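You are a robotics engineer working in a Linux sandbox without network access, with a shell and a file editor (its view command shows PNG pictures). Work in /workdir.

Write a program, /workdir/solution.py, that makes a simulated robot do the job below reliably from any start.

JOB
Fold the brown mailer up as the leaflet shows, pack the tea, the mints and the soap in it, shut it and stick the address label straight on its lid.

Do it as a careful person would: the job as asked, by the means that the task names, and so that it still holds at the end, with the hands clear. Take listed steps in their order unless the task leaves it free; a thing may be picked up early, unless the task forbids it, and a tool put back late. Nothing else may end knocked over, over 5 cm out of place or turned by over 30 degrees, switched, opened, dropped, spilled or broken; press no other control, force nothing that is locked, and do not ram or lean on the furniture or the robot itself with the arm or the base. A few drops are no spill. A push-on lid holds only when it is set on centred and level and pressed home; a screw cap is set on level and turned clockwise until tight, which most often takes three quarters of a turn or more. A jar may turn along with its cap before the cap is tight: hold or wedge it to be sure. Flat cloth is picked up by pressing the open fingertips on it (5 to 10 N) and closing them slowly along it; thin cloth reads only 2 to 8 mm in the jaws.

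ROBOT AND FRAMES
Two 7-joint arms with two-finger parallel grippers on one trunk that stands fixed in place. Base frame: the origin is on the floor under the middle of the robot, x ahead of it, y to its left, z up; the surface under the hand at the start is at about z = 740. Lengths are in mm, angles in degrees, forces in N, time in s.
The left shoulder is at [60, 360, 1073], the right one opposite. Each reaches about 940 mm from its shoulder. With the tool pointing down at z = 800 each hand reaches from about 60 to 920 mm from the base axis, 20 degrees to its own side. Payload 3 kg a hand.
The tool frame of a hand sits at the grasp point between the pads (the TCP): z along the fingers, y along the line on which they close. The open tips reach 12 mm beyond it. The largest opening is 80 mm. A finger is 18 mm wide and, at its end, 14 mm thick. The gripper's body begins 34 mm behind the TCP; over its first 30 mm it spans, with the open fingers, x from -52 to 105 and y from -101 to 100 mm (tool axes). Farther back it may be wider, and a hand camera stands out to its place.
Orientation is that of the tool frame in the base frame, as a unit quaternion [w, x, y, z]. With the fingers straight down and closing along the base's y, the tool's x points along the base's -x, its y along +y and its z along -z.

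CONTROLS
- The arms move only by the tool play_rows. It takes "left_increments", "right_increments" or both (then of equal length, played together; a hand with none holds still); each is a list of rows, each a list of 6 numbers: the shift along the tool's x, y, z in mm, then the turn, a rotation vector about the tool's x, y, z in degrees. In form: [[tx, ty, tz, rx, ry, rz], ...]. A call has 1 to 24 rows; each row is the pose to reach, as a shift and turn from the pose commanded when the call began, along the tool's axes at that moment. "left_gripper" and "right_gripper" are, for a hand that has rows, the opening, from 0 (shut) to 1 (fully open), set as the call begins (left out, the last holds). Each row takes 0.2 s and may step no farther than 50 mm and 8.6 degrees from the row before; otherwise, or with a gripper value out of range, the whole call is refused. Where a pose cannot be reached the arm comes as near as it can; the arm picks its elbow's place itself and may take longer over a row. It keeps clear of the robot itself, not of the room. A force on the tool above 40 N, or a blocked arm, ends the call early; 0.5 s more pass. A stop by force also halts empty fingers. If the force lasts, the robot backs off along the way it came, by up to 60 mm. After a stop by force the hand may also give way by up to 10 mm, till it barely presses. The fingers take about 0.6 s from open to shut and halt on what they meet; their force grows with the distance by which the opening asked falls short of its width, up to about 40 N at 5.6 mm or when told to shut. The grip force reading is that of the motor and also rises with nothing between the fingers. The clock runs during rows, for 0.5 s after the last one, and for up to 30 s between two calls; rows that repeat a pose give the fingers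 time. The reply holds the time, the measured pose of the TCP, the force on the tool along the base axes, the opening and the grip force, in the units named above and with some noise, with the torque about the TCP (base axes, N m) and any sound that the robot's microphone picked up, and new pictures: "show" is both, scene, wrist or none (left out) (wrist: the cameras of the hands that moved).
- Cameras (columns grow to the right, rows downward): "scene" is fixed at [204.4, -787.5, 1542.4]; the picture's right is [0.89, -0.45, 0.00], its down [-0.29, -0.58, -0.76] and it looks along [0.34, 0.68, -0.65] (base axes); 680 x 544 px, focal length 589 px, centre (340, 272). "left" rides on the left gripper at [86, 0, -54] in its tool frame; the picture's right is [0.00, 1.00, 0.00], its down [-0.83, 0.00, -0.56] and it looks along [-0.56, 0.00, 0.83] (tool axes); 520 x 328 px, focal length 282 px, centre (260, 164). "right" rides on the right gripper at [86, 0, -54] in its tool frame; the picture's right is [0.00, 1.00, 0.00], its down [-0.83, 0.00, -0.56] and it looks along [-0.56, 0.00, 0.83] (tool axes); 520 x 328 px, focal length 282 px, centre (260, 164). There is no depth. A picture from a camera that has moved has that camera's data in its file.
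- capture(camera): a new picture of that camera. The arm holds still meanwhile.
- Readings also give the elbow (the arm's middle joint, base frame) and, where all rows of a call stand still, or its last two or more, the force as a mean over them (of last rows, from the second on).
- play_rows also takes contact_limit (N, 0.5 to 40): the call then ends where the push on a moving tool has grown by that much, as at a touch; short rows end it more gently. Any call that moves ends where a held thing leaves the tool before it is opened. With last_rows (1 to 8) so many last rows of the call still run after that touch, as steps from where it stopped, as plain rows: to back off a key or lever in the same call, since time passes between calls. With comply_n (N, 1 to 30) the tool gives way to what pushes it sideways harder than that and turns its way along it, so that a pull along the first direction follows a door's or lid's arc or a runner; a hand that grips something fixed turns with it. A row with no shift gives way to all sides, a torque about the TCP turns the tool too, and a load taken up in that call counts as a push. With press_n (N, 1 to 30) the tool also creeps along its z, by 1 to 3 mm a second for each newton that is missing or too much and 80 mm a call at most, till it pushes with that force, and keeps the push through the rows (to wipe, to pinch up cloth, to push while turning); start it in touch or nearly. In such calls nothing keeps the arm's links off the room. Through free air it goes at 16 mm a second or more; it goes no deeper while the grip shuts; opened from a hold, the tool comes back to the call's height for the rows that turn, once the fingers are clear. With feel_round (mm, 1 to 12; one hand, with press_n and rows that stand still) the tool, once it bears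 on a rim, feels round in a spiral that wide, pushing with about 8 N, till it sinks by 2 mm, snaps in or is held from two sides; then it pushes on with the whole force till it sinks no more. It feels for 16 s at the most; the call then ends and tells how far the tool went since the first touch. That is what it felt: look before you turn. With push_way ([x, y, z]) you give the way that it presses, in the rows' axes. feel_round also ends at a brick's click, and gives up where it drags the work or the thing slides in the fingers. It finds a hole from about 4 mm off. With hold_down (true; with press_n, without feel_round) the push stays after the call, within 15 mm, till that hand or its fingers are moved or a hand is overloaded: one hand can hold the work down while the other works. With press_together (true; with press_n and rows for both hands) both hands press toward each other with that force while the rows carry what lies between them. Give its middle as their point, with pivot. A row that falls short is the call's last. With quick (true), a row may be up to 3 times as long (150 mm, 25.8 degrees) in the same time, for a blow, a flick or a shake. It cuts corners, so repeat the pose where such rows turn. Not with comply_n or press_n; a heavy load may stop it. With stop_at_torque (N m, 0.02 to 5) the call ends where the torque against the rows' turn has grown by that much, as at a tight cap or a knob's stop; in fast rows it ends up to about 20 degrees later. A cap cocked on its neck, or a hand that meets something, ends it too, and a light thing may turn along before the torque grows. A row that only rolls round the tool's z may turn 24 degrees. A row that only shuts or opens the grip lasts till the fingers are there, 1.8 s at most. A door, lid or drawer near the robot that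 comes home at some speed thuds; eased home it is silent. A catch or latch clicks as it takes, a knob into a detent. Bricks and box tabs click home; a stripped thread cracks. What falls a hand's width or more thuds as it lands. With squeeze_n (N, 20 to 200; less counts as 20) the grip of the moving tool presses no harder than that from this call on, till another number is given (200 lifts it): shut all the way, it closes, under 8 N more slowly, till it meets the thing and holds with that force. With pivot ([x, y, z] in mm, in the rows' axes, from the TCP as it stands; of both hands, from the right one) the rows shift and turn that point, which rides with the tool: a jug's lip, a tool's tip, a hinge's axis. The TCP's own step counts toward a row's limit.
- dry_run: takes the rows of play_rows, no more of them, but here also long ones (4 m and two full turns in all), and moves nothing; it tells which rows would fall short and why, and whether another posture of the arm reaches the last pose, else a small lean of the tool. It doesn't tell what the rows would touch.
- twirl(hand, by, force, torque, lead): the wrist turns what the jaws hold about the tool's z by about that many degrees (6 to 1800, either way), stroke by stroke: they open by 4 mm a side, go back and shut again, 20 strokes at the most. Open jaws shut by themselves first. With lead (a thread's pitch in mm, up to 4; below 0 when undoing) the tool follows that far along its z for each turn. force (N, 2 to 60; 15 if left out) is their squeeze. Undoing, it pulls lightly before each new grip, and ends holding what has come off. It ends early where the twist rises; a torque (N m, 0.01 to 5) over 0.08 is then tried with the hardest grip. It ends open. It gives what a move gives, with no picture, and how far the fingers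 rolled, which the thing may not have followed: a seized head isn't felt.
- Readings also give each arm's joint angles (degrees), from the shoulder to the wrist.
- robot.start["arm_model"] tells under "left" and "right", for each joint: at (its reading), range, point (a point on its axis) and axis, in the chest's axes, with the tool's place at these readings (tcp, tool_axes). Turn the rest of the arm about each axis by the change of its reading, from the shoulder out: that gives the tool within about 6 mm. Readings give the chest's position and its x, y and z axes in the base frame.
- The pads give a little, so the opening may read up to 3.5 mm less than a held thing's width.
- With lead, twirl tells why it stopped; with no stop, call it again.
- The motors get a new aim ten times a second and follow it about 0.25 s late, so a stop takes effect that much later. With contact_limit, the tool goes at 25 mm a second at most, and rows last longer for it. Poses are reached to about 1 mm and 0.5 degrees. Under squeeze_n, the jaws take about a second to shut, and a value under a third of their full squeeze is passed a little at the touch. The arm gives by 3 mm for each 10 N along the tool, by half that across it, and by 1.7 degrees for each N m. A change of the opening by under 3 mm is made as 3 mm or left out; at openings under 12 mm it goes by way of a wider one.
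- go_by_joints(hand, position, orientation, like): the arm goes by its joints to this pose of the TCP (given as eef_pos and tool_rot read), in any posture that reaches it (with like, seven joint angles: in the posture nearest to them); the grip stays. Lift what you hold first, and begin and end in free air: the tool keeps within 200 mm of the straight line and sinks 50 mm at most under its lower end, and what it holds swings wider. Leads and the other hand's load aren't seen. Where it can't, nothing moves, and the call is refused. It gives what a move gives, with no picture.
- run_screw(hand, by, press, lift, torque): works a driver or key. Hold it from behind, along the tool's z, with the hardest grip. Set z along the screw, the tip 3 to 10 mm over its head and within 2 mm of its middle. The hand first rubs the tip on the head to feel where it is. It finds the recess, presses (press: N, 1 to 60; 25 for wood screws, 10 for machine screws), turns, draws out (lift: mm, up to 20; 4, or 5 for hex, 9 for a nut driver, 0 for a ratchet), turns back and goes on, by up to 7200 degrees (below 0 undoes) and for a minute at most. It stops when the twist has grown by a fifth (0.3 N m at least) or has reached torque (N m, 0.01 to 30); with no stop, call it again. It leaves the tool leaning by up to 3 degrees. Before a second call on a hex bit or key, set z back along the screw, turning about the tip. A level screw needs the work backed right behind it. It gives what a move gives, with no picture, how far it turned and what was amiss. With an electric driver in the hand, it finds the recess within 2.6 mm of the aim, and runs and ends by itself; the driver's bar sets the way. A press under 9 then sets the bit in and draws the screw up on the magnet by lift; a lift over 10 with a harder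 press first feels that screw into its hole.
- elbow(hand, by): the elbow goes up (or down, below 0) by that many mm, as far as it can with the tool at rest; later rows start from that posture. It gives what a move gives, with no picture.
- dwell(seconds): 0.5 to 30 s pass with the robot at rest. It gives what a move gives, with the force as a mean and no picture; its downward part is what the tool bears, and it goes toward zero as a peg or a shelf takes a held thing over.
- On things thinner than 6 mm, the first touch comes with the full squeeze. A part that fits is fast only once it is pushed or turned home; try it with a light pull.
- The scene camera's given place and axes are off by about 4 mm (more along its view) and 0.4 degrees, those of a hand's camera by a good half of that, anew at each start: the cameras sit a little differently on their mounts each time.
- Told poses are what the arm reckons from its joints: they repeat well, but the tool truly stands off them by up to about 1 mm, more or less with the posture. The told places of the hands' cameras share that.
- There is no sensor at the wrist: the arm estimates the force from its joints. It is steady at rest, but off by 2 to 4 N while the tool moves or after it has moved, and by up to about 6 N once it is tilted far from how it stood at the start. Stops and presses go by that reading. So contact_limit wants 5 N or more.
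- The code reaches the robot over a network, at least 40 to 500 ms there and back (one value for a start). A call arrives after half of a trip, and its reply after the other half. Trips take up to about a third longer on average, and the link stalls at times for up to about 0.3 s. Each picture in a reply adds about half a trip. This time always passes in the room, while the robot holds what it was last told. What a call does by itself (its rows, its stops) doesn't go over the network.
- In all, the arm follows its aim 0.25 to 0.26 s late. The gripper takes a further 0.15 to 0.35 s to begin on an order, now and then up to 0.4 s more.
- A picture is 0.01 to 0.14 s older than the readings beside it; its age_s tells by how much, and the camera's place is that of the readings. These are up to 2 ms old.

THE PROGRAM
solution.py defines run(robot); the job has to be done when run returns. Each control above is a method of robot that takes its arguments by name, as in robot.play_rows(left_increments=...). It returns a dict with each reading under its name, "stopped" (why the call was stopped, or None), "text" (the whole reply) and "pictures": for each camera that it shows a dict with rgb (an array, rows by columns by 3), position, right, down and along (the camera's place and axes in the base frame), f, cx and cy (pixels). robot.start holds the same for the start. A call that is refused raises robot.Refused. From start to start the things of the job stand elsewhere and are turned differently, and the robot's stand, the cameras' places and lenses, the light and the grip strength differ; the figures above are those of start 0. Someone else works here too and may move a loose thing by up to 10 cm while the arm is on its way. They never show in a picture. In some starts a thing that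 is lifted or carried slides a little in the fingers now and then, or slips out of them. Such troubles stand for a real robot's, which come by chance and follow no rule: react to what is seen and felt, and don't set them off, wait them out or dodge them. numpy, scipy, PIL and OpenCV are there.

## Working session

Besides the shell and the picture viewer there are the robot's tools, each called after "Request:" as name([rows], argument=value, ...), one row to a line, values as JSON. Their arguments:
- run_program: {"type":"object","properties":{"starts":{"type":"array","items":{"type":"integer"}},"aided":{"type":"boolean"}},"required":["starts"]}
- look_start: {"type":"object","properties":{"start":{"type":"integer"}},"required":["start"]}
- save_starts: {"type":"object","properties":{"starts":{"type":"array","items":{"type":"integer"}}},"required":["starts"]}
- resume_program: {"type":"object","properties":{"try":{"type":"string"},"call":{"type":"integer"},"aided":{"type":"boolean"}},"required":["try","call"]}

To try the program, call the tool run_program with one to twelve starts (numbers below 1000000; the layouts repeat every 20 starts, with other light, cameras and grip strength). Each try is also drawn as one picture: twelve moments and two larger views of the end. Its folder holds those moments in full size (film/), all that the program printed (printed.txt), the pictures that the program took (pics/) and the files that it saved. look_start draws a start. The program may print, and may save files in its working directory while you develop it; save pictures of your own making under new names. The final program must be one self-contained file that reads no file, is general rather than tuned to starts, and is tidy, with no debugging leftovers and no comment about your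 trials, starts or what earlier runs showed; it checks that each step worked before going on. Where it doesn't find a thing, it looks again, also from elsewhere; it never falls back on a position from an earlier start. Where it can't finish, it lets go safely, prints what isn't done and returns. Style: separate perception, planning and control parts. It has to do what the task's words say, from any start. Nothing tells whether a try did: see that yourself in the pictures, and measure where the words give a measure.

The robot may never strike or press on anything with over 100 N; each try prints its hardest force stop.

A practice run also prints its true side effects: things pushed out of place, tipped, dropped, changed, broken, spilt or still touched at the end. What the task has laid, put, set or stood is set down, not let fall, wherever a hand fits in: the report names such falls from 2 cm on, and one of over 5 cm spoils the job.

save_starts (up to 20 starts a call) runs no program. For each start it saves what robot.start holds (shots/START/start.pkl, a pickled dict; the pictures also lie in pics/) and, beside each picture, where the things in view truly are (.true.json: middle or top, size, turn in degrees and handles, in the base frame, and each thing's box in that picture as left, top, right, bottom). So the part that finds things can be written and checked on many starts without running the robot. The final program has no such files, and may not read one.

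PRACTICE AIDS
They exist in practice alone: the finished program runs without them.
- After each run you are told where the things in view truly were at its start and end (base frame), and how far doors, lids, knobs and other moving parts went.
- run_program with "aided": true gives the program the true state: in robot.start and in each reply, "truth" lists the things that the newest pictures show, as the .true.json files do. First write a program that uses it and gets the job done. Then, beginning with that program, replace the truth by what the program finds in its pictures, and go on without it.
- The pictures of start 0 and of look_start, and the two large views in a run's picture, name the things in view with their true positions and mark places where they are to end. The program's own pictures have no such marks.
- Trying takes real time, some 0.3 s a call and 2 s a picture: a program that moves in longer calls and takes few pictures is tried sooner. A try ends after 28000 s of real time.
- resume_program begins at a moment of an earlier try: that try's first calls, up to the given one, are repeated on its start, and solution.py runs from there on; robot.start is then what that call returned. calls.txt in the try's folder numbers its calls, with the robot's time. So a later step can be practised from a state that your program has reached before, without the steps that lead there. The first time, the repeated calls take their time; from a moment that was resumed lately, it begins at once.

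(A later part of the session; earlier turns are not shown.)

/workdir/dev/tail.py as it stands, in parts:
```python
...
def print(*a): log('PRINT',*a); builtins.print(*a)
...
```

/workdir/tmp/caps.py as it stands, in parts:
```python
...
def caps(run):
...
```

```bash
cd /workdir; awk '$1>=168 && $1<=232' runs/064*/moves.txt | cut -c1-150; ./mont 064 '' 4 0.8 '31:39'; ls runs/064*/pics | grep png | sed -n 25,45p | tr '\n' ' '
```

```text
168 play l rows=8 p=[254.9, 98.6, 791.0] F=[-0.1, -1.4, 0.0] w=49.9 g=0.2 oF=[-8.4, -6.6, 21.9] q=[-11, 16, 48, 162, -61, 14, 97]
169 play l rows=4 p=[255.4, 99.9, 791.3] F=[0.0, -1.6, 0.1] w=2.9 g=30.5 oF=[-8.1, -7.6, 22.1] q=[-11, 16, 48, 162, -61, 14, 97]
170 play l rows=24 p=[396.2, 100.7, 914.0] F=[-4.2, 4.8, 4.1] w=2.9 g=31.0 oF=[-3.7, -5.0, 21.8] q=[-72, 20, 105, 153, -49, 34, 75]
171 play l rows=9 p=[450.4, 99.8, 905.6] F=[-1.2, 5.8, 7.8] w=2.9 g=31.1 oF=[-3.3, -5.4, 22.3] q=[-52, 14, 82, 146, -43, 28, 66]
172 play r rows=10 p=[537.1, -95.8, 839.7] F=[-0.3, -1.2, -1.6] w=80.0 g=0.1 oF=[-0.8, 0.9, 6.9] q=[21, 43, 2, 90, 15, 90, 17]
173 go_b r rows=0 p=[487.8, -382.8, 1129.1] F=[-0.3, 0.3, -0.6] w=80.0 g=0.1 oF=[0.2, -1.1, 6.2] q=[-1, -23, -2, 134, 0, 69, -93]
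174 play l rows=20 p=[467.8, 98.7, 822.0] F=[-2.5, 0.8, 13.1] w=2.9 g=31.3 oF=[-0.1, 0.0, -0.4] q=[-19, 68, 53, 90, -13, 101, 44]
177 play l rows=3 p=[468.0, 98.8, 817.6] F=[-1.7, 1.2, 16.1] w=2.9 g=31.0 oF=[-0.4, 0.4, -0.2] q=[-18, 68, 53, 90, -13, 102, 44]
178 go_b r rows=0 p=[442.4, -21.3, 971.7] F=[0.7, 0.5, -0.8] w=80.0 g=0.1 oF=[-1.4, 0.4, 15.1] q=[41, -3, 0, 143, 29, 26, -74]
179 play r rows=4 p=[448.1, -22.4, 888.7] F=[-0.9, 1.6, -1.3] w=35.9 g=0.1 oF=[-1.8, 0.7, 14.8] q=[40, 9, 3, 142, 44, 17, -89]
180 play r rows=5 p=[448.7, -22.1, 882.8] F=[-1.1, -1.0, 2.2] w=35.9 g=0.1 oF=[-1.7, 0.1, 12.2] q=[44, 10, -1, 141, 46, 17, -92]
181 play l rows=4 p=[467.8, 98.9, 816.4] F=[-1.1, -0.9, 4.2] w=23.8 g=0.0 oF=[-1.1, 0.0, 2.1] q=[-19, 68, 53, 90, -13, 101, 44]
182 play r rows=6 p=[450.9, -22.3, 881.4] F=[-1.3, -1.5, 23.6] w=35.8 g=0.1 oF=[-1.1, -1.0, 4.1] q=[44, 11, -1, 141, 47, 18, -92]
183 play l rows=6 p=[527.4, 169.4, 923.4] F=[0.5, -1.4, 3.3] w=23.8 g=0.2 oF=[-0.8, -2.7, 23.3] q=[-23, 60, 54, 81, -11, 117, 40]
184 go_b l rows=0 p=[489.0, 231.1, 937.6] F=[0.2, -1.2, 0.4] w=23.8 g=0.0 oF=[-1.1, -2.0, 23.7] q=[-60, 51, 81, 120, -30, 86, 46]
185 go_b l rows=0 p=[394.9, 248.4, 938.0] F=[0.7, -0.5, 0.0] w=23.8 g=0.0 oF=[-1.3, -2.2, 23.9] q=[-98, 48, 111, 159, -55, 59, 58]
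186 play l rows=3 p=[398.8, 246.6, 848.0] F=[0.9, -1.2, 0.4] w=44.9 g=0.0 oF=[-1.4, 0.4, 23.1] q=[-82, 37, 87, 158, -66, 41, 64]
187 play l rows=24 p=[550.3, 140.3, 807.5] F=[0.5, -0.6, 3.5] w=44.9 g=0.1 oF=[-1.6, 0.1, 24.3] q=[-15, 81, 56, 63, -23, 118, 41]
188 play l rows=17 p=[476.8, 81.9, 807.8] F=[2.6, -1.9, 3.4] w=45.2 g=1.0 oF=[-2.1, 0.2, 23.3] q=[-19, 77, 59, 84, -20, 104, 49]
189 play l rows=2 p=[476.5, 85.0, 807.4] F=[2.2, -3.4, 4.3] w=45.2 g=1.2 oF=[-2.1, 0.2, 24.2] q=[-20, 77, 59, 84, -20, 104, 49]
190 play l rows=4 p=[476.6, 87.6, 807.7] F=[0.0, 0.5, 2.4] w=32.5 g=3.9 oF=[-2.1, -0.3, 24.1] q=[-20, 77, 59, 84, -20, 104, 49]
191 play l rows=4 p=[477.1, 87.7, 807.4] F=[-1.6, 1.6, 5.0] w=32.4 g=4.0 oF=[-0.9, 0.3, 23.6] q=[-20, 77, 59, 84, -19, 104, 49]
192 play l rows=2 p=[476.6, 91.2, 807.0] F=[-1.6, -5.2, 3.7] w=31.7 g=1.4 oF=[-1.3, 0.8, 23.7] q=[-18, 76, 58, 83, -21, 107, 47]
193 play l rows=4 p=[476.5, 92.4, 807.2] F=[-0.6, -1.8, 3.1] w=23.7 g=2.6 oF=[-1.5, 0.1, 23.9] q=[-18, 76, 58, 83, -21, 107, 47]
194 play l rows=2 p=[476.0, 93.0, 807.3] F=[-0.3, -2.4, 2.9] w=23.1 g=1.6 oF=[-1.8, 0.5, 24.0] q=[-17, 76, 58, 82, -22, 108, 46]
195 play l rows=1 p=[475.8, 94.3, 807.4] F=[-1.5, -5.9, 5.1] w=23.4 g=1.8 oF=[-1.6, 0.6, 23.9] q=[-18, 76, 58, 82, -22, 108, 45]
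196 play l rows=4 p=[476.8, 95.6, 807.2] F=[-0.1, -3.7, 4.8] w=16.9 g=31.6 oF=[-1.6, 0.5, 23.7] q=[-18, 76, 58, 83, -21, 108, 46]
197 play l rows=24 p=[476.5, 99.4, 807.2] F=[-1.4, -3.3, 3.8] w=11.2 g=30.9 oF=[-1.9, 1.3, 23.4] q=[-16, 76, 57, 82, -22, 110, 44]
198 play l rows=4 p=[476.3, 99.8, 807.2] F=[-1.7, -1.0, 3.4] w=30.2 g=0.2 oF=[-0.6, 1.1, 22.7] q=[-16, 76, 58, 81, -23, 111, 43]
199 play l rows=8 p=[557.4, 88.7, 904.1] F=[-1.0, -1.1, 3.5] w=30.2 g=0.0 oF=[-0.4, 1.7, 22.0] q=[-1, 77, 55, 47, -19, 132, 39]
200 play r rows=2 p=[448.7, -22.4, 959.8] F=[-1.7, -0.1, -2.4] w=35.9 g=0.0 oF=[-0.7, -1.1, 2.3] q=[44, -1, -4, 142, 30, 26, -77]
201 go_b r rows=0 p=[488.0, -382.8, 1128.4] F=[0.1, 0.1, -0.6] w=35.9 g=0.1 oF=[-0.9, -1.2, 3.4] q=[-2, -23, -1, 134, -1, 69, -93]
202 go_b l rows=0 p=[567.8, 172.3, 1018.9] F=[-0.4, -1.4, 1.2] w=30.2 g=0.0 oF=[-0.9, 0.1, -0.1] q=[-2, 26, 27, 91, -9, 100, -27]
203 go_b l rows=0 p=[487.2, 382.2, 1128.4] F=[1.7, -0.1, 0.1] w=30.2 g=0.0 oF=[-1.4, 0.1, -0.8] q=[-2, -23, -1, 134, 0, 69, -93]
206 go_b l rows=0 p=[517.7, 225.1, 1047.2] F=[-1.2, -0.6, -0.2] w=30.2 g=0.1 oF=[-0.6, 0.2, -0.7] q=[34, -14, -14, 139, -16, 49, -12]
207 go_b l rows=0 p=[440.6, 36.8, 970.9] F=[2.6, -1.1, 0.1] w=30.2 g=0.1 oF=[-0.1, 0.0, -1.0] q=[68, -5, -27, 144, -33, 29, 69]
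209 play l rows=4 p=[440.1, 37.5, 886.4] F=[0.9, -2.1, -0.9] w=80.0 g=0.0 oF=[-0.6, 0.2, -1.6] q=[66, 8, -27, 145, -37, 15, 76]
210 play l rows=5 p=[440.2, 37.1, 880.8] F=[0.3, -0.7, 1.4] w=80.0 g=0.2 oF=[-0.5, -0.1, -1.4] q=[66, 9, -27, 145, -38, 14, 77]
211 play l rows=6 p=[441.6, 37.0, 879.6] F=[1.6, 5.0, 21.0] w=80.0 g=0.2 oF=[-0.6, -0.3, -1.4] q=[66, 10, -27, 145, -38, 14, 77]
212 go_b r rows=0 p=[389.7, -380.4, 925.0] F=[0.1, -2.0, -0.6] w=35.9 g=0.1 oF=[1.0, 5.1, 21.8] q=[-23, -1, 31, 144, -22, 76, -52]
213 go_b r rows=0 p=[293.7, -348.0, 851.8] F=[-1.0, -1.6, -2.9] w=35.9 g=0.0 oF=[1.7, 4.8, 20.9] q=[-50, 20, 70, 154, -42, 82, -14]
214 go_b r rows=0 p=[402.2, -252.5, 938.3] F=[-0.7, 1.0, -0.5] w=35.9 g=0.1 oF=[0.9, 5.9, 24.1] q=[-97, 51, 109, 157, -57, 61, 58]
215 play r rows=3 p=[402.2, -251.9, 848.3] F=[-1.1, 0.9, -0.7] w=44.9 g=0.2 oF=[0.8, 4.4, 21.8] q=[-83, 42, 86, 157, -70, 46, 64]
216 play r rows=24 p=[551.6, -142.3, 807.6] F=[-1.1, -4.1, 0.0] w=44.9 g=0.0 oF=[1.8, 3.5, 20.8] q=[-15, 81, 57, 63, -24, 119, 41]
217 play r rows=17 p=[477.8, -85.9, 808.1] F=[3.8, -4.2, 0.1] w=45.0 g=0.6 oF=[1.4, 1.9, 21.0] q=[-20, 79, 61, 83, -22, 106, 50]
218 play r rows=2 p=[477.5, -89.2, 807.7] F=[3.5, -3.1, -2.1] w=44.9 g=0.0 oF=[1.0, 2.1, 21.2] q=[-21, 78, 61, 84, -22, 106, 50]
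219 play r rows=4 p=[476.9, -90.4, 808.7] F=[0.8, -3.8, 2.5] w=32.9 g=0.1 oF=[1.7, 1.8, 21.1] q=[-21, 78, 61, 84, -22, 106, 50]
220 play r rows=2 p=[475.7, -95.4, 808.0] F=[0.8, -3.3, 1.0] w=32.9 g=0.6 oF=[1.5, 1.3, 20.7] q=[-19, 78, 60, 83, -24, 109, 47]
221 play r rows=4 p=[475.9, -95.6, 808.3] F=[2.2, -3.8, 4.4] w=23.1 g=0.6 oF=[1.4, 1.7, 21.2] q=[-19, 78, 60, 83, -24, 109, 47]
222 play r rows=2 p=[475.5, -98.8, 807.7] F=[2.3, -2.0, 2.7] w=23.0 g=0.2 oF=[1.7, 1.9, 21.1] q=[-18, 78, 60, 82, -25, 110, 46]
223 play r rows=4 p=[476.6, -99.5, 809.1] F=[1.8, -7.5, 6.5] w=3.4 g=30.7 oF=[1.7, 1.8, 21.2] q=[-19, 78, 60, 82, -24, 110, 46]
224 play r rows=23 p=[477.1, -102.9, 809.0] F=[5.6, -5.8, 6.3] w=3.2 g=31.2 oF=[1.5, 2.0, 21.3] q=[-18, 78, 60, 81, -26, 112, 44]
225 play r rows=24 p=[477.6, -102.9, 808.9] F=[2.6, -6.9, 5.0] w=3.0 g=31.3 oF=[1.2, 0.9, 20.7] q=[-19, 78, 60, 82, -25, 111, 45]
226 play r rows=1 p=[477.5, -102.8, 808.9] F=[5.8, -6.1, 4.4] w=3.2 g=30.7 oF=[1.1, 2.3, 21.3] q=[-18, 78, 60, 81, -26, 112, 44]
227 play r rows=24 p=[477.6, -103.0, 808.8] F=[8.2, -4.8, 4.4] w=3.0 g=31.5 oF=[0.8, 2.0, 21.3] q=[-19, 78, 60, 82, -25, 111, 45]
228 play r rows=1 p=[477.6, -103.0, 808.9] F=[8.0, -5.4, 2.6] w=3.2 g=30.7 oF=[1.1, 1.6, 20.9] q=[-18, 78, 60, 81, -26, 112, 44]
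229 play r rows=4 p=[477.5, -103.5, 808.9] F=[0.3, -1.6, -1.6] w=30.0 g=0.1 oF=[1.1, 1.4, 20.9] q=[-18, 78, 60, 82, -25, 111, 44]
230 play r rows=8 p=[555.5, -88.3, 903.9] F=[-0.8, -1.9, -2.2] w=30.0 g=0.1 oF=[1.2, 1.3, 20.9] q=[-1, 78, 57, 47, -21, 133, 39]
231 play l rows=2 p=[440.1, 37.1, 960.1] F=[-0.6, -1.1, -0.3] w=80.0 g=0.0 oF=[-0.5, -1.7, -2.2] q=[65, -3, -24, 144, -33, 27, 70]
232 go_b l rows=0 p=[488.3, 382.8, 1128.8] F=[1.3, -1.4, 0.7] w=80.0 g=0.0 oF=[-0.5, -1.2, -1.3] q=[-2, -23, -1, 134, -1, 69, -93]
141_left.png 142_right.png 146_right.png 155_left.png 156_right.png 158_right.png 172_right.png 180_left.png 181_right.png 185_left.png 194_left.png 195_right.png 197_left.png 212_left.png 213_right.png 243_left.png 244_right.png 247_right.png 277_left.png 278_right.png 281_right.png 
```

View /workdir/tmp/a.png

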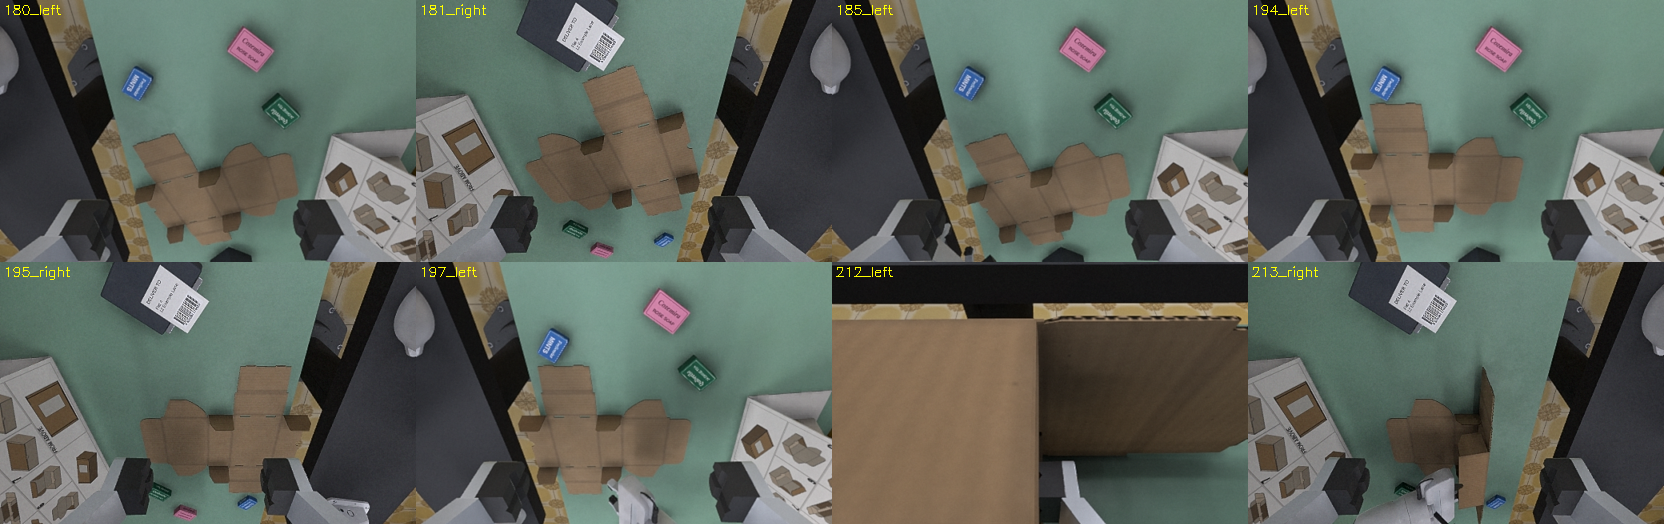

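```bash
cd /workdir && cut -c1-230 runs/055*/log.txt | head -16; python - <<'P'
import sys; sys.path+=['tmp']
from caps import *
for c in caps('064'):
    if 170<c[0]<240:
        T=c[3]; print(c[0],c[1],T.get('brown mailer',{}).get('foot_top_z'),{''.join(w[0] for w in k.split()):t['now'] for k,t in T.items() if 'now' in t})
P
```

```text
   TXT ['heard: click, click']
  LOOK 193  ([435.0, 2.0, 803.0], -89.0, 89) {'bw': 88.9, 'fw': 89.2, 'liw': 99.3, 'low': 89.6, 'lwt': 80.0, 'rbe': 89.6, 'rfe': 88.7, 'row': 0.4}
  LOOK 198 left done ([434.0, 1.0, 803.0], -89.0, 89) {'fw': 89.3, 'liw': 99.3, 'low': 89.6, 'lwt': 80.0, 'rbe': 89.6, 'rfe': 88.7}
   merit 11.7 {'left': [28.0, -4.0, 12.0, 144.0, -27.0, 27.0, 64.0], 'right': [19.0, -18.0, -1.0, 160.0, -1.0, 38.0, 18.0]}
  LOOK 203 held ([435.0, 1.0, 803.0], -89.0, 90) {'bw': 90.1, 'fw': 91.2, 'liw': 99.3, 'low': 89.7, 'lwt': 80.0, 'rbe': 89.6, 'rfe': 88.7}
207 err [1.2, -0.4, -0.8] F [1.8, -0.2, -1.0] | err [0.1, -0.1, 0.0] F [-3.1, 2.2, 21.5]
  LOOK 208  ([435.0, 1.0, 803.0], -89.0, 90) {'bw': 90.1, 'fw': 91.2, 'liw': 99.3, 'low': 89.7, 'lwt': 80.0, 'rbe': 89.7, 'row': 90.2}
210 33 32.1 3.1 err [2.2, -0.4, -0.6] F [4.8, 0.9, -1.0] | err [0.2, -0.2, 0.0] F [-3.3, 1.6, 21.6]
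212 23 23.5 2.5 err [1.3, -0.8, -0.5] F [2.3, -0.7, -1.6] | err [0.2, -0.1, 0.0] F [-2.8, 2.6, 21.4]
214 0 19.2 27.6 err [0.6, -0.6, -0.4] F [1.9, -1.2, -0.9] | err [0.7, -0.4, -0.1] F [-1.6, 2.7, 22.1]
215 12.3 31.2 err [2.1, -2.2, -0.6] F [7.2, -1.2, -0.6] | err [0.7, -0.7, -0.1] F [-2.8, 1.9, 22.2]
   TXT ['heard: click, click']
216 11.2 31.0 err [1.9, -0.4, -0.4] F [5.2, 1.1, -1.5] | err [0.6, -0.6, -0.1] F [-3.0, 1.7, 22.9]
  LOOK 219 released ([434.0, 0.0, 803.0], -89.0, 90) {'bw': 90.1, 'fw': 91.2, 'liw': 99.3, 'low': 89.8, 'lwt': 80.0, 'rbe': 89.8, 'row': 90.3, 'rwt': 80.1}
   merit 7.4 {'right': [-60.0, 70.0, 87.0, 125.0, -61.0, 55.0, -124.0]}
222 tilt err [0.0, 0.0, 0.0] F [0.1, 0.1, 22.4]
175 left [741.0, 864.0] {'lfe': 90.5, 'lbe': 88.5, 'low': 0.5, 'lwt': -0.0, 'fw': 83.2, 'liw': -0.0, 'llw': 0.0, 'bw': 85.7, 'l': 0.2, 'rfe': 88.8}
176 right [741.0, 864.0] {'lfe': 90.4, 'lbe': 88.5, 'low': 0.5, 'lwt': -0.0, 'fw': 83.3, 'liw': -0.0, 'llw': 0.0, 'bw': 85.5, 'l': 0.2, 'rfe': 88.8}
204 left [742.0, 864.0] {'riw': 0.0, 'rwt': -0.0, 'rfe': 88.8, 'lfe': 89.6, 'row': 0.9, 'low': 89.7, 'lwt': 79.6, 'liw': 99.7}
205 right [742.0, 864.0] {'riw': 0.0, 'rwt': -0.0, 'rfe': 88.8, 'lfe': 89.6, 'row': 0.9, 'low': 89.7, 'lwt': 79.6, 'liw': 99.7}
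208 right [742.0, 864.0] {'fw': 89.5, 'lfe': 89.6, 'liw': 99.7, 'low': 89.7, 'lwt': 79.6, 'rfe': 88.8, 'lbe': 89.6, 'bw': 89.3, 'row': 0.9, 'rbe': 74.5}
235 left [742.0, 864.0] {'riw': -0.4, 'rwt': 34.5, 'rfe': 87.8, 'lfe': 89.6, 'row': -0.3, 'low': 89.7, 'lwt': 79.6, 'liw': 99.7}
236 right [742.0, 864.0] {'riw': -0.4, 'rwt': 34.5, 'rfe': 87.8, 'lfe': 89.6, 'row': -0.3, 'low': 89.7, 'lwt': 79.6, 'liw': 99.7}
239 right [742.0, 864.0] {'fw': 90.5, 'lfe': 89.6, 'liw': 99.7, 'low': 89.7, 'lwt': 79.6, 'rfe': 87.8, 'lbe': 89.6, 'bw': 90.0, 'row': -0.3, 'rbe': 78.6}
```

```bash
cd /workdir; wc -l src/*.py
```

```text
  127 src/10_geometry.py
  197 src/20_things.py
  303 src/30_perception.py
  119 src/40_arm.py
  260 src/50_moves.py
  218 src/60_placement.py
   86 src/65_acts.py
   91 src/70_control.py
  235 src/75_bench.py
  279 src/80_job.py
 1915 total
```

```bash
cd /workdir; cat src/80_job.py
```

```text
# ======================================================================================
# The job
# ======================================================================================

def wall_angles(mailer):
    return max(mailer.angle('back'), 0), max(mailer.angle('front'), 0)


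def fold_ear(bench):
    """Bends one ear up for good."""
    mailer = bench.mailer
    flat = [ear for ear in EARS if not mailer.stands(ear)]
    ear, holder, worker = bench.prepare((ear_acts(*flat), mailer), *[(ear_acts(ear), mailer) for ear in flat],
                                        (swing_acts(), C_SHAPE))
    bench.expect(ear)
    holder.arrive()
    bench.confirm(worker.name)
    holder.touch(BASE_HOLD)
    holder.press(25)
    worker.arrive()
    for _ in range(5):
        if bench.mailer.angle(ear) > 14:
            worker.follow(from_above(EAR_RELEASE[-1], 40), 80)
            break
        worker.follow([raised(EAR_START, 20), raised(EAR_START, 4)], 80, step=30)
        worker.follow([raised(EAR_START, -2)], step=1.5)
        lift = worker.give[2] - 2.3
        worker.follow([at_ear(0, 6, lift=lift), at_ear(0, -2, lift=lift)], step=1.5)
        beyond = np.clip(worker.give[0] - 5.5, -8, 2)
        worker.follow([at_ear(0, beyond, lift=lift)], step=1.5)
        worker.follow(ear_lift(beyond, lift + 0.5))
        worker.follow(EAR_RELEASE)
        if best_angle(bench.mailer, bench.views(worker.name), ear) > 14:
            break
    else:
        raise Setback('the ear keeps slipping off the pad')
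    worker.follow(EAR_OVER + [raised(EAR_OVER[-1], 100)])
    holder.rise(170)
    bench.mailer = bench.mailer.like(angles={ear: 90})
    bench.look()


def raise_walls(bench):
    """Swings the back and front wall up, so that the mailer lies on its back, and locks the first side."""
    least = wall_angles(bench.mailer)
    held, free = swing_held(least), swing_free(least)
    side, holder, swinger, roofer, worker = bench.prepare(
        (swing_acts(least), C_SHAPE), *[(side_acts(side), C_SHAPE) for side in SIDES])
    holder.arrive()
    bench.confirm(swinger.name)
    bench.mailer = bench.mailer.like(lies_on='back')
    bench.expect('back', 'front')
    holder.touch(BACK_HOLD)
    holder.press(22)
    swinger.arrive()
    swinger.follow(from_above(held[0], 40), 50, step=20)
    swinger.grip(0)
    if swinger.opening > 6:
        raise Setback('the ear is not in the jaws')
    swinger.follow(held)
    bench.mailer = bench.mailer.like(angles={'back': 80, 'front': 16})
    holder.follow(BACK_LEAVE, step=15)
    bench.park(holder.name)
    swinger.follow(free)
    bench.mailer = bench.mailer.like(angles={'back': 85, 'front': 83})
    square_walls(bench, swinger, side)
    roofer.arrive()
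    roofer.touch(ROOF_HOLD, 36)
    swinger.grip(24)
    roofer.press(24)
    swinger.follow(swing_leave(swinger.aim), step=30)
    bench.mailer = bench.mailer.like(angles=dict.fromkeys(('back', 'front'), SQUARE))
    lock_side(bench, side, roofer, worker)


def square_walls(bench, swinger, side):
    """Measures the walls that hang on the pinched ear, and brings them square."""
    fit = read_hinges(bench.mailer, bench.views(), ['back', 'front'])
    back, front = wall_angles(fit.thing)
    if not trusted(fit) or min(back, front) < 70:
        raise Setback('the walls have not come up')
    bench.mailer = fit.thing
    swinger.follow([pose(ear_pinch(SQUARE, SQUARE, 0)[:3, 3] - ear_pinch(back, front, 0)[:3, 3]) @ swinger.aim], step=2)


def lock_side(bench, side, holder, worker):
    """Folds a side wall round the ears, rolls its lining in and squeezes it till its tabs click."""
    hinges = list(side_locked(side))
    bench.expect(*bench.unsure, *hinges)
    worker.arrive()
    worker.follow(from_above(SIDE_START, 30), SIDE_OPENING)
    worker.follow(SIDE_FOLD, step=20)
    for opening, hand_pose in SIDE_SQUEEZE:
        worker.follow([hand_pose], step=3, turn=3)
        worker.grip(opening)
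    before = bench.arms.clicks
    for _ in range(3):
        worker.follow(SIDE_LOCK, 0, step=3, turn=2)
        if bench.arms.clicks - before > 1:
            break
    if bench.arms.clicks > before:
        bench.mailer = bench.mailer.like(angles={**side_locked(side), 'back': 90, 'front': 90})
        bench.expect()
    worker.grip(30)
    worker.follow([backed(SIDE_LOCK[-1], 70), raised(backed(SIDE_LOCK[-1], 90), 60)], step=20)
    holder.rise(90)
    bench.look()


def lock_second_side(bench):
    mailer = bench.mailer
    loose = [side for side in SIDES if not mailer.locked(side)]
    side, holder, worker = bench.prepare((side_acts(*loose), mailer), *[(wing_acts(side), mailer) for side in SIDES])
    holder.arrive()
    bench.confirm(worker.name)
    holder.touch(RIDGE_HOLD)
    holder.press(22)
    lock_side(bench, side, holder, worker)


def fold_wing(bench):
    """Tips the box so that a finger gets under a wing of the lid, and bends the wing up for good."""
    mailer = bench.mailer
    flat = [side for side in SIDES if not mailer.stands(('wing', side))]
    side, holder, worker = bench.prepare((wing_acts(*flat), mailer), *[(wing_acts(side), mailer) for side in flat],
                                         (upright_acts(), mailer))
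    bench.expect(('wing', side))
    holder.arrive()
    bench.confirm(worker.name)
    holder.touch(RIDGE_HOLD)
    holder.press(22)
    worker.arrive()
    if bench.mailer.angle(('wing', side)) < 14:
        holder.press(20, RIDGE_TILT)
        worker.follow(from_above(WING_START, 20), 80)
        worker.follow(WING_LIFT, step=8)
        worker.follow(WING_RELEASE, step=20)
        holder.press(24, RIDGE_TILT[::-1])
    worker.follow([raised(WING_START, 20), WING_START], 80)
    worker.follow(WING_OVER, step=12)
    worker.rise(130)
    holder.rise(90)
    bench.mailer = bench.mailer.like(angles={('wing', side): 90})
    bench.look()


def set_upright(bench):
    mailer = bench.mailer
    _, hand = bench.prepare((upright_acts(), mailer))
    hand.frame = bench.mailer.frame
    hand.arrive()
    bench.confirm(OTHER[hand.name])
    hand.follow([backed(WALL_PINCH, 45), WALL_PINCH], 36, step=25)
    hand.grip(0)
    if not 4 < hand.opening < 15:
        raise Setback('the side wall is not in the jaws')
    bench.expect(shapes=[bench.mailer])
    bench.mailer = bench.mailer.like(place_of(hand.frame @ pose((0, UPRIGHT_SHIFT, 0))), lies_on='base')
    hand.follow(UPRIGHTING, step=30, carrying=True)
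    hand.follow([raised(UPRIGHTING[-1], -8)], step=2)
    hand.grip(36)
    hand.follow([backed(hand.aim, 70)], step=30)
    bench.look()


def closing_stages(bench):
    shut = bench.mailer.like(angles={'lid': 90, 'tuck': 90})
    return (shut_acts(), bench.mailer), (label_acts(label_picks(bench.room)), shut)


def pack_item(bench):
    room = bench.room
    hands = {name: [hand for hand in HANDS if best_plan(grasp_acts(name, (hand,)), None, item.frame, room)]
             for name, item in room.items.items()}
    name, hand = bench.prepare(*[(release_acts(name, hands[name]), bench.mailer) for name in hands], *closing_stages(bench))
    bench.pick(name, (hand.name,))
    hand.arrive(hanging=45)
    bench.confirm(OTHER[hand.name])
    way = item_way_in(name)
    bench.put(hand, name, way)
    hand.follow(way[1::-1], step=20)
    inside = lies_inside(name, bench.mailer, bench.views(hand.name))
    if inside:
        del room.items[name]
    bench.look()


def shut_lid(bench):
    """Bends the tuck and the lid forward, leads the tuck in behind the front wall and presses the lid home."""
    _, backstop, worker = bench.prepare(*closing_stages(bench))
    backstop.arrive()
    bench.confirm(worker.name)
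    bench.expect('lid', 'tuck')
    backstop.follow(BACKSTOP_WAY[:2], 80, step=30)
    backstop.follow([BACKSTOP], step=4)
    worker.arrive()
    if bench.mailer.angle('tuck') < 25:
        worker.follow(from_above(TUCK_BEND[0], 40), 40, step=15)
        worker.grip(0)
        worker.follow(TUCK_BEND)
        worker.grip(40)
        worker.follow([backed(TUCK_BEND[-1], 45)])
    worker.follow([backed(TUCK_IN[0], 70), backed(TUCK_IN[0], 25)], STRADDLE)
    worker.follow(TUCK_IN + LID_DOWN, step=5, turn=3)
    worker.follow([raised(LID_DOWN[-1], 70)], step=10)
    bench.mailer = bench.mailer.like(angles={'lid': 90, 'tuck': 90})
    backstop.follow(BACKSTOP_WAY[1::-1], step=30)
    bench.look()


def stick_label(bench):
    """Takes the label by its free end, lays it on the lid and presses it on from end to end."""
    pick, layer, presser = bench.prepare(closing_stages(bench)[1])
    feeder, lean = bench.room.feeder, pick.act.subject
    picker = Hand(bench, pick.posts[0], feeder.frame)
    picker.arrive()
    picker.follow(label_pick(lean)[:2], 30, step=30)
    picker.follow(label_pick(lean)[2:], step=8)
    picker.grip(0)
    picker.follow(label_peel(lean), step=6)
    layer.arrive(hanging=70)
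    bench.confirm(presser.name)
    laying = label_laying()
    layer.follow(laying[:2], step=25)
    layer.follow(laying[2:], step=4)
    presser.arrive()
    presser.touch(label_press(20), 25)
    presser.press(10)
    layer.grip(12)
    layer.follow([pose((0, -25, 0)) @ laying[-1]], step=3)
    layer.follow([pose((0, -40, 150)) @ laying[-1]])
    bench.park(layer.name)
    for y in (0, -18, -36, 36):
        presser.rise(12)
        presser.follow([raised(label_press(y), 8), label_press(y)], step=10)
        presser.press(10, hold=False)
    presser.rise(140)
    bench.room.feeder.angles['taken'] = 1
    bench.look()


def steps_left(bench):
    """What is not yet done, in order, as (words, step)."""
    mailer, room = bench.mailer, bench.room
    locked = sum(map(mailer.locked, SIDES))
    steps = [('find the things', Bench.survey, mailer.place is None),
             ('fold the ears', fold_ear, not all(map(mailer.stands, EARS))),
             ('raise the walls', raise_walls, locked == 0),
             ('lock the side walls', lock_second_side, locked < 2),
             ('fold the wings', fold_wing, not all(mailer.stands(('wing', side)) for side in SIDES)),
             ('set the box upright', set_upright, mailer.lies_on != 'base' or locked < 2),
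             ('pack the ' + ', '.join(room.items or ITEM_SIZES), pack_item, room.items or mailer.place is None),
             ('shut the lid', shut_lid, not mailer.shut),
             ('stick the label on', stick_label, not (room.feeder and room.feeder.angles))]
    return [(words, step) for words, step, due in steps if due]


def do_job(bench):
    tries = Counter()
    while steps_left(bench):
        words, step = steps_left(bench)[0]
        tries[step] += 1
        if tries[step] > 10:
            break
        try:
            step(bench)
        except Setback as setback:
            print(f'{words}: {setback}')
            bench.stand_back()
            with contextlib.suppress(Setback):
                if bench.mailer.place is not None:
                    bench.look()
    bench.stand_back()
    for words, _ in steps_left(bench):
        print('not done:', words)


def run(robot):
    do_job(Bench(robot))
```

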